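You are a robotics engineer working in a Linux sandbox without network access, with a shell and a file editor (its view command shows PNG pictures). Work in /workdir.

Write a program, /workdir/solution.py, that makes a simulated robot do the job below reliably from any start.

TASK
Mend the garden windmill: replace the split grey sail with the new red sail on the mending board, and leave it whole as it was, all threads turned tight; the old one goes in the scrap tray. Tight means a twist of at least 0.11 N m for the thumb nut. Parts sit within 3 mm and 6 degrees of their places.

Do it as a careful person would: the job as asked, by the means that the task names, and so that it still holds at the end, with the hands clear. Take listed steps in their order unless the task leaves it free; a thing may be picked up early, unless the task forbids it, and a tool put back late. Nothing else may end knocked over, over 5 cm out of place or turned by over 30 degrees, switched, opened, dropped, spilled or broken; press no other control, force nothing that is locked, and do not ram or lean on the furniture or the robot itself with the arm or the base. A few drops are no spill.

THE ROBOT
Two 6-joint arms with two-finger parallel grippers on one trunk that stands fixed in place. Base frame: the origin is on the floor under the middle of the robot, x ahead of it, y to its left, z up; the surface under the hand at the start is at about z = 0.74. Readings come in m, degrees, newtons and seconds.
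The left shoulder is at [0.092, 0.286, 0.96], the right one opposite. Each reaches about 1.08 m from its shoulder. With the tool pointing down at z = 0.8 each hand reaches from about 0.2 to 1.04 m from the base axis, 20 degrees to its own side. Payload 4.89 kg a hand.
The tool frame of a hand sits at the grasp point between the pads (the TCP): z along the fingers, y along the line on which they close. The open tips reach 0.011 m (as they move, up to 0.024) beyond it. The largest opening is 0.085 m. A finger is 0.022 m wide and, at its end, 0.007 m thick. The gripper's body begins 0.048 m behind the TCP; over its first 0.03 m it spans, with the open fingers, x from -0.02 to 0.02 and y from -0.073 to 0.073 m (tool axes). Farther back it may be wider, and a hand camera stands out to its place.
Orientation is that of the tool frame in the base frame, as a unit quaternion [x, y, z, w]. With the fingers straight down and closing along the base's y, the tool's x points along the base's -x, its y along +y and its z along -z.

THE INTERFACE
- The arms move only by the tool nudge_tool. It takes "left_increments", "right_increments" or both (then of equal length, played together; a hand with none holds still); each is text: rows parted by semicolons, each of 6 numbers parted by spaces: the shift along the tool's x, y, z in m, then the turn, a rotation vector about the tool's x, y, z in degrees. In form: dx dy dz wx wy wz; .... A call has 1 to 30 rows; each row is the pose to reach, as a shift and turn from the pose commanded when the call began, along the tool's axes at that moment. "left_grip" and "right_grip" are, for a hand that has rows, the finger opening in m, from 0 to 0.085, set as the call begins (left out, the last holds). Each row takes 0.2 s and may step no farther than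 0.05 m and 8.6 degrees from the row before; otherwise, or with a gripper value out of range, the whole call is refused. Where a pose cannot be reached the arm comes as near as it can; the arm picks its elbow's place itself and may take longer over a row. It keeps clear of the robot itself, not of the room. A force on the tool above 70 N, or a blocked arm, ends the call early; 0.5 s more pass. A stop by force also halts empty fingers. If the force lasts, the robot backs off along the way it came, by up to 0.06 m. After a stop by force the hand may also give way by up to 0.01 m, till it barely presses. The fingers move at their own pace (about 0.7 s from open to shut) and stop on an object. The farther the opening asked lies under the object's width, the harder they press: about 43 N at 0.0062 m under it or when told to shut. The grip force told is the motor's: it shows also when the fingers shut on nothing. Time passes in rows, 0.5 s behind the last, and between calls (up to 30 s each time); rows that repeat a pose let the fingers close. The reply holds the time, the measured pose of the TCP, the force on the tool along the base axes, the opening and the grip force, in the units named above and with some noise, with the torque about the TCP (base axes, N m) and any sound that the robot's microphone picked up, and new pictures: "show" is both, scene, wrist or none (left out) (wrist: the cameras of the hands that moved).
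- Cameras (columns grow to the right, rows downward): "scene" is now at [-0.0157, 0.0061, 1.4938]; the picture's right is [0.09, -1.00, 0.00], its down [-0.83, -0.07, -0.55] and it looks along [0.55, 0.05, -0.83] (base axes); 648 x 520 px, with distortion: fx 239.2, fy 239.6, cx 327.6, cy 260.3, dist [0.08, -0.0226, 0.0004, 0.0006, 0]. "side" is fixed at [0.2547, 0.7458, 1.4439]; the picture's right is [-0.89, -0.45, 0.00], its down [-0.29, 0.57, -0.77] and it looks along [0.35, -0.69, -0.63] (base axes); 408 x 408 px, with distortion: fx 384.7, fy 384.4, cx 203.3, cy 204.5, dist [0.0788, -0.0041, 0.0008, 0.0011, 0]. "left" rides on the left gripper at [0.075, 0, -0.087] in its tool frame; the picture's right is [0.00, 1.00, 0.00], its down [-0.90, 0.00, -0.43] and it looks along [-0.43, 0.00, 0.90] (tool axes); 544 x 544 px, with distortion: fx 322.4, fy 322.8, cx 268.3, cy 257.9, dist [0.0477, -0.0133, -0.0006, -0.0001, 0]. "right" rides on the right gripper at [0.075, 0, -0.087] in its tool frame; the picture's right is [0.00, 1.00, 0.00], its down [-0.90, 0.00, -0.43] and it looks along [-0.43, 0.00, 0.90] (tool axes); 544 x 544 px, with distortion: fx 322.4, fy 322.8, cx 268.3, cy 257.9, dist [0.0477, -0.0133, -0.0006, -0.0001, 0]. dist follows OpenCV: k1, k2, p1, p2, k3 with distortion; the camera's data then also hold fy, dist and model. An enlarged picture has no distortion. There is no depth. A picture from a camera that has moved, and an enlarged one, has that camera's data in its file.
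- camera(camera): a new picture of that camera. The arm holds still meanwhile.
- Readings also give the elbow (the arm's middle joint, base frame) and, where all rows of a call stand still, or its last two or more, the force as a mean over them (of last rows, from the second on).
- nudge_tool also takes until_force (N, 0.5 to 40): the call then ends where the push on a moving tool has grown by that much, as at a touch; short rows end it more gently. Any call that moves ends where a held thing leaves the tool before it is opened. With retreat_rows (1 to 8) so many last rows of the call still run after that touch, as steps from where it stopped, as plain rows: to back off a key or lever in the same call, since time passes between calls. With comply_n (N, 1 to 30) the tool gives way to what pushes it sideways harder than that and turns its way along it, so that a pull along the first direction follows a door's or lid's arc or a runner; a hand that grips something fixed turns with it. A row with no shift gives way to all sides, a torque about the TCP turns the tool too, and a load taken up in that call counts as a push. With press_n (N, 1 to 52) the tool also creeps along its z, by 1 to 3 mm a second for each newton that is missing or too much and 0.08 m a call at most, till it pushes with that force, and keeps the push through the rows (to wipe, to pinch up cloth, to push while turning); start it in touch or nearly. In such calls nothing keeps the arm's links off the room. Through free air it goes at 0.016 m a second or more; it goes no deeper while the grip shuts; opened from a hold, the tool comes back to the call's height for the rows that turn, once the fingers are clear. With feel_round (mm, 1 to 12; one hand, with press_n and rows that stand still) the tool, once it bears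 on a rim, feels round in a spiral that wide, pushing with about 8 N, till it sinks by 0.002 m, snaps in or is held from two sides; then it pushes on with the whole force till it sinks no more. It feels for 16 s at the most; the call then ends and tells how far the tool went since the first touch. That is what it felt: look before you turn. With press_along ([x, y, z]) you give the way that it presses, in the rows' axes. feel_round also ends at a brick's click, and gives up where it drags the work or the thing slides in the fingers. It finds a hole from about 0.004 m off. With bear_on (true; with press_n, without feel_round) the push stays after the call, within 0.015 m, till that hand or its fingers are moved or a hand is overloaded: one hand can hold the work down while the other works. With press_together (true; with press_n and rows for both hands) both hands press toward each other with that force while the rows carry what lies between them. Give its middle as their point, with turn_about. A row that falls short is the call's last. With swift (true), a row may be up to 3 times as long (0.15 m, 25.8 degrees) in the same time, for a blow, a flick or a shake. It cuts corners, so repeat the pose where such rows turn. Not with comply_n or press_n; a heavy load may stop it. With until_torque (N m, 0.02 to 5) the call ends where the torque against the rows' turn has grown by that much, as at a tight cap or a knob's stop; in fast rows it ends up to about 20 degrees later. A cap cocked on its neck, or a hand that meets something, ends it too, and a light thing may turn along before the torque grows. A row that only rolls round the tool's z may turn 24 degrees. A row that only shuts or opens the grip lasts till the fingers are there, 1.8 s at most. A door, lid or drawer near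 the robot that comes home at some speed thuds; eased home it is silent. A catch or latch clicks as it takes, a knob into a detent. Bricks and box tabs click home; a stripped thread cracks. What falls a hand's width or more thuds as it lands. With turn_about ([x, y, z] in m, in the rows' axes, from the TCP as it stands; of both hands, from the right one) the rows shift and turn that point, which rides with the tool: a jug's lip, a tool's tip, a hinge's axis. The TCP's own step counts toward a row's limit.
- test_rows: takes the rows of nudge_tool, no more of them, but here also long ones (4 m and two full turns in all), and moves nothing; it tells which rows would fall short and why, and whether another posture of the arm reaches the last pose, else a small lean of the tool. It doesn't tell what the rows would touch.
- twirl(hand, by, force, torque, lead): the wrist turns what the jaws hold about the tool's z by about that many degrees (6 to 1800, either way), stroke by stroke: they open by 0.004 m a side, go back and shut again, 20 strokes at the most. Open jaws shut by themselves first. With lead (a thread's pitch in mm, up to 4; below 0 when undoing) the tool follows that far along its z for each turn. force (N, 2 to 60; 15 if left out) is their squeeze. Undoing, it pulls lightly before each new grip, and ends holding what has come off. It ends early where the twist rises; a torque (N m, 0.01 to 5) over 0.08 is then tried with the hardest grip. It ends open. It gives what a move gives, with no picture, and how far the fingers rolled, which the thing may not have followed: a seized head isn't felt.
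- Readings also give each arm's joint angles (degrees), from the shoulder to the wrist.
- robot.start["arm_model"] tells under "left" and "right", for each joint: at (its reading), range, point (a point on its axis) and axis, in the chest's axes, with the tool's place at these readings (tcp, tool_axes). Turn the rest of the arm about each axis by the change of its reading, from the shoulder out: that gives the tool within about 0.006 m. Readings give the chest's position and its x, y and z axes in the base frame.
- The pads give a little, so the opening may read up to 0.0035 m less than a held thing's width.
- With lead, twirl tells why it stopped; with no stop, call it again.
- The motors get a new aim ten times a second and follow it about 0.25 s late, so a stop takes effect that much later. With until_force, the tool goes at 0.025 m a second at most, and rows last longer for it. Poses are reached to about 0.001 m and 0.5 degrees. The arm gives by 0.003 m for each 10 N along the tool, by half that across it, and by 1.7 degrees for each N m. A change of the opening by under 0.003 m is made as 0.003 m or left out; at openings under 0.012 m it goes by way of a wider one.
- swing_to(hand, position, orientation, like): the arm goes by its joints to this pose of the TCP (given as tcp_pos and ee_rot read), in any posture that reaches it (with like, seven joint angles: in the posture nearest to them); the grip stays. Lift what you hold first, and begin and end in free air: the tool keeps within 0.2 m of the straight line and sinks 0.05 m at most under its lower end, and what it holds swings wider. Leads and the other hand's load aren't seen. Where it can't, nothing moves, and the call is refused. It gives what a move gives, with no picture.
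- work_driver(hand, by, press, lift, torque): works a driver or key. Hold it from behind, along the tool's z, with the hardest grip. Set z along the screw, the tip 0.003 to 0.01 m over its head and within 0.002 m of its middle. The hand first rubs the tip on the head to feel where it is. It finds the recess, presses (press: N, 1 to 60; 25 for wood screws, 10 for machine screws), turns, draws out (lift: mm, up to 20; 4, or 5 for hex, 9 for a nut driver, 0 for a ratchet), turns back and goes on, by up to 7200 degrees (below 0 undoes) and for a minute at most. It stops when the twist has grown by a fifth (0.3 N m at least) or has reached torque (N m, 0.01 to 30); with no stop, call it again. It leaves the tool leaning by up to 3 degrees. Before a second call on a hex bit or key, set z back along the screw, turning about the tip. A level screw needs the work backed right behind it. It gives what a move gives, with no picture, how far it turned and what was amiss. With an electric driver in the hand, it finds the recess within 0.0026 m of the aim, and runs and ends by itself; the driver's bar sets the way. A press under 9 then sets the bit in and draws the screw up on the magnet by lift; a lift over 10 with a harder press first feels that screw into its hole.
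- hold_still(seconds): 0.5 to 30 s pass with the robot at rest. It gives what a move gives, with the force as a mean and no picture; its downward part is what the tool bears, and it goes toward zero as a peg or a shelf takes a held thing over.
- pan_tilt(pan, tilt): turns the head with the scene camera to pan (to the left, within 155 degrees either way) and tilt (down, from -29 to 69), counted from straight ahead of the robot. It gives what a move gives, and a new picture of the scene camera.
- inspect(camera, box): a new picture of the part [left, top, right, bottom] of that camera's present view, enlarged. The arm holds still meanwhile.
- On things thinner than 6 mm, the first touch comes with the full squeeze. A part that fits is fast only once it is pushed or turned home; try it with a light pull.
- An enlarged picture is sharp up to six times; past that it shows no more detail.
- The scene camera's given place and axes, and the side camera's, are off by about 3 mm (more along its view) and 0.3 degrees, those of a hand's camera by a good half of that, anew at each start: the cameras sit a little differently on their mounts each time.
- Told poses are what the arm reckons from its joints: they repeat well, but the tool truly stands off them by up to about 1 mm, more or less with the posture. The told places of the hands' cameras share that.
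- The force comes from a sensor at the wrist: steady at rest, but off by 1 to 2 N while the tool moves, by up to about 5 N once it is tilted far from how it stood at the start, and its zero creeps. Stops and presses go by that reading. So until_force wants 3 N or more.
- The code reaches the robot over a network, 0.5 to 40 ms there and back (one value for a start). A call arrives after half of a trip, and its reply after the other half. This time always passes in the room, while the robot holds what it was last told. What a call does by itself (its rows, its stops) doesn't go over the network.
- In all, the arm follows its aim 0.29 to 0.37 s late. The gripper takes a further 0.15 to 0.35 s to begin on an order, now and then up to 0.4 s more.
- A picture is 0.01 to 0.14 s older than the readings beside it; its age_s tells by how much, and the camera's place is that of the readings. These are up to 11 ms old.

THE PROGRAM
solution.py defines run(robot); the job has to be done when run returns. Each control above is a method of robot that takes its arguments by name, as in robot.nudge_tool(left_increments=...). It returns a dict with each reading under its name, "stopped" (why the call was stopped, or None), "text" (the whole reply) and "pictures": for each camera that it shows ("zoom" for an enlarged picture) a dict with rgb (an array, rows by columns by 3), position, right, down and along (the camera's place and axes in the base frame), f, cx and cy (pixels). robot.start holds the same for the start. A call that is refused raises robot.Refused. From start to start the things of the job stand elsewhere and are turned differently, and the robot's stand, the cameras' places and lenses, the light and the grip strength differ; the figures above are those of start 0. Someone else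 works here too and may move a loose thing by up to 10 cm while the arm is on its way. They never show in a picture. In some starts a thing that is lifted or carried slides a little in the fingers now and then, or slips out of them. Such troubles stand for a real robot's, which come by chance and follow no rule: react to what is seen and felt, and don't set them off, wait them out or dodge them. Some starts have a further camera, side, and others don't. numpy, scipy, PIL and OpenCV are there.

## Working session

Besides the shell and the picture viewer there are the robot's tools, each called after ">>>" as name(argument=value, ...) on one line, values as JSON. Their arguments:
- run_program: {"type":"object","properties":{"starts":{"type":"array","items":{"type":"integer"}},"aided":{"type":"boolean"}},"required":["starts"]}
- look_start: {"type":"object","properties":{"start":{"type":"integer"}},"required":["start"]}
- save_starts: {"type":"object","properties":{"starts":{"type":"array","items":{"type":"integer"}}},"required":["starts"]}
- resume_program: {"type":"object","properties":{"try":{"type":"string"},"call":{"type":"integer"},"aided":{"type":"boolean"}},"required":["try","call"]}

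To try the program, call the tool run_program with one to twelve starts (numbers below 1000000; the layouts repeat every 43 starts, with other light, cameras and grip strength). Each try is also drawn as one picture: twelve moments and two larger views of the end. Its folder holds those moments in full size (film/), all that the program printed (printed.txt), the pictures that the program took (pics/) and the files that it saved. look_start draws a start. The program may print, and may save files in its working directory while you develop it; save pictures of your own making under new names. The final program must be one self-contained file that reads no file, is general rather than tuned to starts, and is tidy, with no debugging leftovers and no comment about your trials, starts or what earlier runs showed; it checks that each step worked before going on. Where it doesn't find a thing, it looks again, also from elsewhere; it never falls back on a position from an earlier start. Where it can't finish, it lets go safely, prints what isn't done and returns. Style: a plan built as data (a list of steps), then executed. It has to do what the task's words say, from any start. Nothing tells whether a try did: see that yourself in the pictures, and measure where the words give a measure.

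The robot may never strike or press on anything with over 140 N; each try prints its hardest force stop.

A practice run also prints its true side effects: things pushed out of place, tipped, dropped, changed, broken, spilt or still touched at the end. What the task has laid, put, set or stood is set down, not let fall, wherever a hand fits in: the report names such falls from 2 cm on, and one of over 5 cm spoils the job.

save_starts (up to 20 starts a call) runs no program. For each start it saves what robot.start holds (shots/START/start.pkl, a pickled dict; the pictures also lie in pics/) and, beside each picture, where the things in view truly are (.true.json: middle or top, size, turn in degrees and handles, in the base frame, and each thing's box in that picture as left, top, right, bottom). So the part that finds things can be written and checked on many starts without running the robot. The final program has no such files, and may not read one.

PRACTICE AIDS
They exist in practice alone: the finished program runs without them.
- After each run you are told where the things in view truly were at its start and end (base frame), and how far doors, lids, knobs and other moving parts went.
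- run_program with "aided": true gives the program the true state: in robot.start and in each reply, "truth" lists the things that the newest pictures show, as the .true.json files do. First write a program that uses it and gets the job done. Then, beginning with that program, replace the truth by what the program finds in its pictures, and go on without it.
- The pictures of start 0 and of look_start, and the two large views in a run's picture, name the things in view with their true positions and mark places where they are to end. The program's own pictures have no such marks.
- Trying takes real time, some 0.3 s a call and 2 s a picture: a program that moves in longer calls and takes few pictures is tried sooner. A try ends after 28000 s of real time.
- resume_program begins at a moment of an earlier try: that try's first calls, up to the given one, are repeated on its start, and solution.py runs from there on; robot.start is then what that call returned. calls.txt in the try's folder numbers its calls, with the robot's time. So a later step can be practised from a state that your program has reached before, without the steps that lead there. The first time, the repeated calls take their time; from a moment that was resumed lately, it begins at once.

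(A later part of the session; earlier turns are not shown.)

```bash
cd /workdir && sed -n '/STEP start the thumb/,$p' runs/014_start0/log.txt | grep -v -E "TEXT|<- recognise" | sed 's/STOP stopped in row \([0-9]*\).*/STOP \1/' | awk '!/hold_/ || (++n%3==0)' | cut -c1-135 | sed -n '1,120p'
```

```text
STEP start the thumb nut on its thread call 238 clock 429.3 real 256
  #239 t433 nudge l r10 {'grip': 0.0416} p [600.  337.7 822.1] f [ 0.9 -1.2  0. ] mz 0.01 g 41.4 j6 16.9  
     agree 0.94 [240] <- recheck
    SET thumb nut <- recheck [600.94 337.94 758.55] [-0.3 -0.   0.3] err [-0.06 -0.06 -1.45] d [ 0.66 -0.15  0.  ] 
  #241 t434 nudge l r3  p [601.2 337.6 799.8] f [ 0.5 -1.1  0.5] mz -0.01 g 41.4 j6 16.9  
  #242 t436 nudge l r6 {'until_force': 6} p [600.6 338.5 777.7] f [ 0.5 -0.4  0.5] mz 0.0 g 41.4 j6 16.8  
  #243 t438 nudge l r3 {'grip': 0.0231} p [600.7 338.5 777.7] f [ 0.7  -0.95  0.58] mz 0.01 g 29.6 j6 16.3  
    SET thumb nut <- seize [600.69 338.57 758.86] [-0.7  0.   0.2] err [ 0.69  0.57 -2.14] d [-0.26  0.62  0.31] inhand [ 0.    0.   27
  #244 t440 nudge l r5  p [600.7 338.5 777.7] f [ 0.68 -1.05  0.54] mz 0.01 g 29.6 j6 16.3  
  #245 t442 nudge l r5  p [600.7 338.4 781.8] f [ 0.84 -1.18  0.28] mz -0.01 g 29.6 j6 16.3  
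  #246 t443 nudge l r5  p [600.7 338.4 788. ] f [ 0.52 -1.22 -0.75] mz -0.03 g 29.6 j6 16.3  
  #247 t445 nudge l r4  p [600.8 338.4 778.2] f [ 1.2  -0.52 -0.06] mz 0.0 g 29.6 j6 16.3  
  #248 t446 nudge l r5  p [600.8 338.4 778.1] f [ 1.15 -0.45  0.13] mz 0.01 g 29.6 j6 16.3  
  #249 t448 nudge l r5  p [600.7 338.4 781.9] f [ 0.5  -0.82 -0.33] mz -0.01 g 29.6 j6 16.3  
  #250 t450 nudge l r5  p [600.6 338.6 787. ] f [ 0.39 -1.18 -0.73] mz -0.02 g 29.6 j6 16.3  
  #251 t452 nudge l r7  p [600.6 338.5 818. ] f [ 0.2 -1.7 -0.4] mz -0.03 g 29.6 j6 16.3  
     agree 0.83 [252] <- see_held
    SET thumb nut <- see_held [600.52 338.4  799.63] [-0.8  0.3  0.8] err [ 0.52  0.4  -1.37] d [-0.1  -0.08  0.47] inhand [ 0.12 -0.04
  #253 t456 nudge l r20  p [549.4 252.6 907.7] f [ 1.4 -0.5 -0.4] mz -0.01 g 29.2 j6 118.0  
     agree 0.87 [254] <- recheck
    SET windmill <- recheck [510.22 169.9  798.79] [-134.9    0.     0. ] err [ 0.22  0.9  -1.21] d [0.14 0.34 0.  ] 
  #255 t459 nudge l r7  p [510.1 169.8 897.9] f [ 1.  -1.1  0.7] mz -0.01 g 29.2 j6 126.9  
     agree 0.96 [256] <- see_held
    SET thumb nut <- see_held [510.06 169.79 882.17] [90.4 -0.3 -0.1] err [ 0.06 -0.21 -1.83] d [-0.28  0.06  2.64] inhand [-0.04  0.18
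  #257 t460 nudge l r3  p [511.1 170.1 885.8] f [ 0.7 -1.   0.7] mz 0.01 g 29.2 j6 126.9  
  #258 t462 nudge l r8 {'until_force': 4.0} p [510.6 170.1 881.3] f [-0.5 -1.5  0.7] mz -0.04 g 29.2 j6 126.6 STOP 5
  #259 t463 nudge l r2  p [510.6 170.1 881.2] f [-0.3 -1.4  2.9] mz -0.04 g 29.2 j6 126.6  
  #260 t466 nudge l r14  p [510.4 169.9 880.4] f [-0.4 -0.1  4. ] mz 0.01 g 29.2 j6 -153.7  
  #262 t469 nudge l r5  p [510.3 170.1 881.5] f [ 0.3   0.18 -2.08] mz -0.05 g 29.2 j6 -153.5  
  #263 t470 nudge l r4  p [510.3 169.6 880.4] f [ 0.7 -1.3  1.6] mz -0.02 g 29.2 j6 -153.4  
    SET thumb nut <- release [510.42 169.46 864.67] [170.2   0.2   0.2] err [-0.58 -0.54 -1.33] d [0. 0. 0.] 
  #264 t472 nudge l r3 {'grip': 0.0416} p [510.4 169.9 879.6] f [ 0.92 -0.42  0.92] mz 0.0 g 41.1 j6 -153.4  
  #265 t474 nudge l r7  p [510.1 169.9 924.5] f [ 0.8 -0.3  0.3] mz -0.01 g 41.1 j6 -153.4  
STEP turn the thumb nut tight call 265 clock 474.0 real 316
  #266 t481 nudge l r30 {'grip': 0.0416} p [509.9 170.1 927.4] f [ 0.1 -0.5  0.2] mz -0.01 g 41.1 j6 77.2  
  #267 t484 nudge l r13 {'grip': 0.0416} p [510.2 170.  929.1] f [ 1.  -1.4  0.6] mz -0.02 g 41.1 j6 161.7  
     agree 0.86 [268] <- recheck
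    SET windmill <- recheck [511.39 169.61 798.79] [-134.6    0.     0. ] err [ 0.39 -0.39 -1.21] d [ 1.17 -0.29  0.  ] 
     agree 0.72 [268] <- <lambda>
     agree 0.72 [268] <- <lambda>
     agree 0.72 [268] <- <lambda>
     agree 0.72 [268] <- reach_nut
    SET thumb nut <- reach_nut [511.39 169.61 865.75] [169.9   0.   -0. ] err [ 0.39 -0.39 -0.25] d [-0.   -0.    1.08] 
  #269 t485 nudge l r2  p [511.6 169.1 929.1] f [ 1.  -0.9  0.3] mz -0.01 g 41.1 j6 161.2  
  #270 t486 nudge l r3  p [511.6 170.  906.8] f [ 0.3 -0.9  0.7] mz 0.01 g 41.1 j6 161.1  
  #271 t488 nudge l r6 {'until_force': 6} p [511.6 170.1 884.7] f [ 1.2 -1.1  0.6] mz -0.01 g 41.1 j6 161.1  
  #273 t492 nudge l r3 {'grip': 0.0231} p [511.4 169.9 885. ] f [ 0.87 -1.28  0.55] mz -0.03 g 29.6 j6 161.5  
  #274 t495 nudge l r12 {'until_torque': 0.06} p [511.4 170.1 884.2] f [-2.   0.5  0.4] mz 0.0 g 29.6 j6 -64.0  
  #275 t497 nudge l r3 {'grip': 0.0416} p [511.7 169.2 883.3] f [ 0.18 -0.25  1.27] mz -0.01 g 41.4 j6 -63.6  
  #276 t500 nudge l r12  p [511.6 169.5 883.7] f [ 0.5 -1.3  0.4] mz -0.02 g 41.4 j6 161.5  
  #277 t501 hold_ l r1 {'seconds': 0.5} p [511.6 169.5 883.7] f [ 0.62 -1.29  0.49] mz -0.01 g 41.4 j6 161.3  
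  #278 t503 nudge l r3 {'grip': 0.0231} p [511.5 169.5 883.8] f [ 0.39 -1.4   0.67] mz -0.01 g 29.6 j6 161.3  
  #279 t506 nudge l r12 {'until_torque': 0.06} p [511.4 169.2 883.6] f [-0.8 -0.5  0.8] mz -0.02 g 29.6 j6 84.3 STOP 7
  #282 t508 hold_ l r1 {'seconds': 0.5} p [511.3 169.2 883.6] f [-0.29 -0.22  0.78] mz -0.01 g 29.6 j6 84.4  
  #283 t510 nudge l r2  p [511.  169.3 883.8] f [ 0.4 -0.4 -0.3] mz 0.0 g 29.6 j6 80.7  
  #286 t513 hold_ l r1 {'seconds': 0.5} p [511.  169.3 883.8] f [ 0.57 -0.5  -0.22] mz 0.0 g 29.6 j6 80.7  
  #287 t514 nudge l r2  p [510.9 169.4 883.7] f [-0.1 -1.3  0.6] mz 0.01 g 29.6 j6 76.7  
  #290 t517 hold_ l r1 {'seconds': 0.5} p [510.9 169.4 883.7] f [-0.03 -1.14  0.61] mz 0.0 g 29.6 j6 76.7  
  #291 t518 nudge l r2  p [510.8 169.4 883.7] f [0.6 0.2 0.4] mz 0.02 g 29.6 j6 72.7  
  #294 t521 hold_ l r1 {'seconds': 0.5} p [510.8 169.4 883.7] f [0.53 0.31 0.42] mz 0.01 g 29.6 j6 72.7  
  #295 t522 nudge l r2  p [510.7 169.4 883.7] f [ 0.7 -1.2  1.1] mz 0.02 g 29.6 j6 68.6  
  #298 t525 hold_ l r1 {'seconds': 0.5} p [510.7 169.4 883.7] f [ 0.57 -1.07  1.12] mz 0.0 g 29.6 j6 68.6  
  #299 t526 nudge l r2  p [511.3 169.4 883.8] f [-0.6 -0.8 -0.2] mz 0.0 g 29.6 j6 64.5  
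  #302 t529 hold_ l r1 {'seconds': 0.5} p [511.  169.4 883.7] f [-0.08 -0.52 -0.41] mz -0.01 g 29.6 j6 64.5  
  #303 t530 nudge l r2  p [510.8 169.5 883.7] f [ 0.7 -0.5  0.4] mz 0.01 g 29.6 j6 60.4  
  #306 t533 hold_ l r1 {'seconds': 0.5} p [510.8 169.4 883.7] f [ 0.38 -0.5   0.42] mz 0.0 g 29.6 j6 60.4  
  #307 t534 nudge l r2  p [510.7 169.5 883.7] f [ 0.6 -0.1  0.7] mz 0.01 g 29.6 j6 56.8  
  #310 t537 hold_ l r1 {'seconds': 0.5} p [510.7 169.5 883.7] f [ 0.42 -0.23  0.64] mz 0.0 g 29.6 j6 56.8  
  #311 t538 nudge l r2  p [511.1 169.5 883.7] f [ 0.  -1.2  0. ] mz 0.01 g 29.6 j6 52.5  
  #314 t541 hold_ l r1 {'seconds': 0.5} p [511.  169.5 883.7] f [ 0.13 -0.81 -0.09] mz 0.0 g 29.6 j6 52.5  
  #315 t542 nudge l r2  p [510.9 169.5 883.7] f [ 0.7 -0.4  0.4] mz 0.02 g 29.6 j6 48.8  
  #318 t545 hold_ l r1 {'seconds': 0.5} p [510.8 169.5 883.7] f [ 0.39 -0.35  0.47] mz 0.01 g 29.6 j6 48.8  
  #319 t546 nudge l r2  p [510.7 169.6 883.6] f [ 0.4 -0.5  0. ] mz 0.0 g 29.6 j6 44.5  
  #322 t550 hold_ l r1 {'seconds': 0.5} p [510.7 169.6 883.6] f [ 0.54 -0.64 -0.05] mz -0.01 g 29.6 j6 44.5  
  #323 t550 nudge l r2  p [511.3 169.6 883.7] f [-0.4 -0.9  1.3] mz 0.01 g 29.6 j6 40.6  
  #326 t554 hold_ l r1 {'seconds': 0.5} p [511.  169.6 883.7] f [ 0.06 -0.73  0.4 ] mz 0.0 g 29.6 j6 40.6  
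  #327 t555 nudge l r2  p [510.9 169.6 883.6] f [ 0.5 -0.4 -0.3] mz 0.02 g 29.6 j6 36.6  
  #330 t558 hold_ l r1 {'seconds': 0.5} p [510.8 169.6 883.6] f [ 0.4  -0.76  0.15] mz 0.0 g 29.6 j6 36.6  
  #331 t559 nudge l r2  p [510.7 169.7 883.6] f [ 0.8 -0.9 -0.1] mz 0.01 g 29.6 j6 32.7  
  #334 t562 hold_ l r1 {'seconds': 0.5} p [510.7 169.7 883.6] f [ 0.33 -0.89  0.2 ] mz 0.0 g 29.6 j6 32.7  
  #335 t563 nudge l r2  p [510.6 169.7 883.6] f [ 0.1 -1.   0. ] mz 0.01 g 29.6 j6 28.5  
  #338 t566 hold_ l r1 {'seconds': 0.5} p [510.6 169.7 883.6] f [ 0.19 -0.67 -0.21] mz -0.01 g 29.6 j6 28.5  
  #339 t567 nudge l r2  p [510.9 169.7 883.6] f [ 0.3 -1.3  0.1] mz 0.0 g 29.6 j6 24.6  
  #342 t570 hold_ l r1 {'seconds': 0.5} p [510.8 169.7 883.6] f [ 0.27 -1.67 -0.09] mz 0.0 g 29.6 j6 24.6  
  #343 t571 nudge l r2  p [510.7 169.8 883.6] f [ 0.9 -1.5  0. ] mz 0.01 g 29.6 j6 20.4  
TROUBLE Trouble('the nut does not get tight')
  #345 t574 nudge l r3 {'grip': 0.0356} p [510.8 168.8 883.5] f [ 0.92 -0.73 -0.17] mz 0.0 g 35.5 j6 20.5  
  #346 t575 nudge l r6  p [510.9 168.5 913.9] f [ 0.2 -0.8 -0.2] mz -0.02 g 35.5 j6 20.5  
STEP turn the thumb nut tight call 347 clock 576.5 real 469
  #348 t581 nudge l r20 {'grip': 0.0416} p [511.8 169.  927.9] f [ 0.9 -0.6  0.1] mz -0.01 g 41.4 j6 155.0  
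     agree 0.87 [349] <- recheck
    SET windmill <- recheck [511.39 169.15 798.79] [-134.6    0.     0. ] err [ 0.39  0.15 -1.21] d [ 0.   -0.46  0.  ] 
     agree 0.73 [349] <- <lambda>
     agree 0.73 [349] <- <lambda>
     agree 0.73 [349] <- <lambda>
     agree 0.73 [349] <- reach_nut
    SET thumb nut <- reach_nut [511.39 169.15 864.48] [163.6   0.   -0. ] err [ 0.39  0.15 -0.52] d [-0. -0.  0.] 
  #350 t582 nudge l r2  p [511.8 168.9 927.9] f [ 0.8 -0.5  0.2] mz -0.02 g 41.4 j6 155.2  
  #351 t584 nudge l r3  p [511.  169.6 905.2] f [ 0.9 -1.2  0.5] mz -0.01 g 41.4 j6 155.1  
  #352 t586 nudge l r6 {'until_force': 6} p [511.4 169.2 883.5] f [ 1.8 -0.6  0.6] mz 0.0 g 41.4 j6 154.9  
  #353 t587 hold_ l r1 {'seconds': 0.5} p [511.4 169.2 883.5] f [ 1.49 -0.57  0.73] mz 0.01 g 41.4 j6 155.0  
  #354 t588 nudge l r3 {'grip': 0.0231} p [511.4 169.2 883.5] f [ 1.5  -0.55  0.8 ] mz 0.0 g 29.6 j6 154.9  
  #355 t592 nudge l r12 {'until_torque': 0.06} p [511.3 169.8 883. ] f [-0.7  1.4  1.2] mz 0.02 g 29.6 j6 -70.1  
  #356 t593 nudge l r3 {'grip': 0.0416} p [511.6 168.8 883.1] f [0.25 0.15 0.83] mz -0.01 g 41.4 j6 -69.5  
  #357 t596 nudge l r12  p [511.9 169.  883.1] f [ 1.   0.2 -0.5] mz -0.01 g 41.4 j6 155.3  
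  #359 t600 nudge l r3 {'grip': 0.0231} p [511.8 168.8 883.1] f [ 0.51  0.19 -0.57] mz -0.01 g 29.6 j6 155.1  
  #360 t604 nudge l r12 {'until_torque': 0.06} p [511.  169.8 882.2] f [-1.   1.7  0.5] mz 0.03 g 29.6 j6 -69.9  
  #361 t606 nudge l r3 {'grip': 0.0416} p [511.5 168.8 881.6] f [-0.21 -0.19  0.2 ] mz 0.0 g 41.4 j6 -69.7  
  #362 t608 nudge l r12  p [511.5 168.9 881.6] f [ 0.7 -1.2 -0.1] mz 0.0 g 41.4 j6 155.5  
  #364 t612 nudge l r3 {'grip': 0.0231} p [511.4 168.7 881.7] f [ 0.45 -1.56  0.02] mz -0.02 g 29.6 j6 155.3  
  #365 t617 nudge l r12 {'until_torque': 0.06} p [511.  169.4 881.2] f [-1.6  2.3  0.9] mz 0.01 g 29.6 j6 -69.6  
  #366 t619 nudge l r3 {'grip': 0.0416} p [511.9 169.4 881. ] f [-0.47 -0.57  0.7 ] mz -0.01 g 41.4 j6 -69.8  
  #367 t622 nudge l r12  p [511.9 169.2 880.9] f [ 1.8 -0.1  1.1] mz -0.01 g 41.4 j6 155.4  
  #368 t623 hold_ l r1 {'seconds': 0.5} p [511.9 169.1 880.9] f [ 1.39 -0.1   1.02] mz 0.0 g 41.4 j6 155.2  
  #369 t625 nudge l r3 {'grip': 0.0231} p [511.7 169.  880.9] f [ 0.88 -0.33  1.11] mz -0.01 g 29.6 j6 155.2  
  #370 t629 nudge l r12 {'until_torque': 0.06} p [511.4 169.6 880.1] f [-3.8  3.4  1.5] mz 0.02 g 29.6 j6 -70.1  
  #371 t631 nudge l r3 {'grip': 0.0416} p [511.3 169.6 880.1] f [-0.19  0.24  0.38] mz -0.01 g 41.4 j6 -70.3  
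  #372 t634 nudge l r12  p [511.9 168.6 880.3] f [-0.3 -0.9  0.4] mz 0.0 g 41.4 j6 155.5  
  #374 t637 nudge l r3 {'grip': 0.0231} p [511.7 168.5 880.4] f [-0.54 -0.94  0.6 ] mz 0.0 g 29.6 j6 155.2  
  #375 t642 nudge l r12 {'until_torque': 0.06} p [511.3 169.4 879.6] f [-1.5  1.6  1.2] mz 0.02 g 29.6 j6 -70.0  
```

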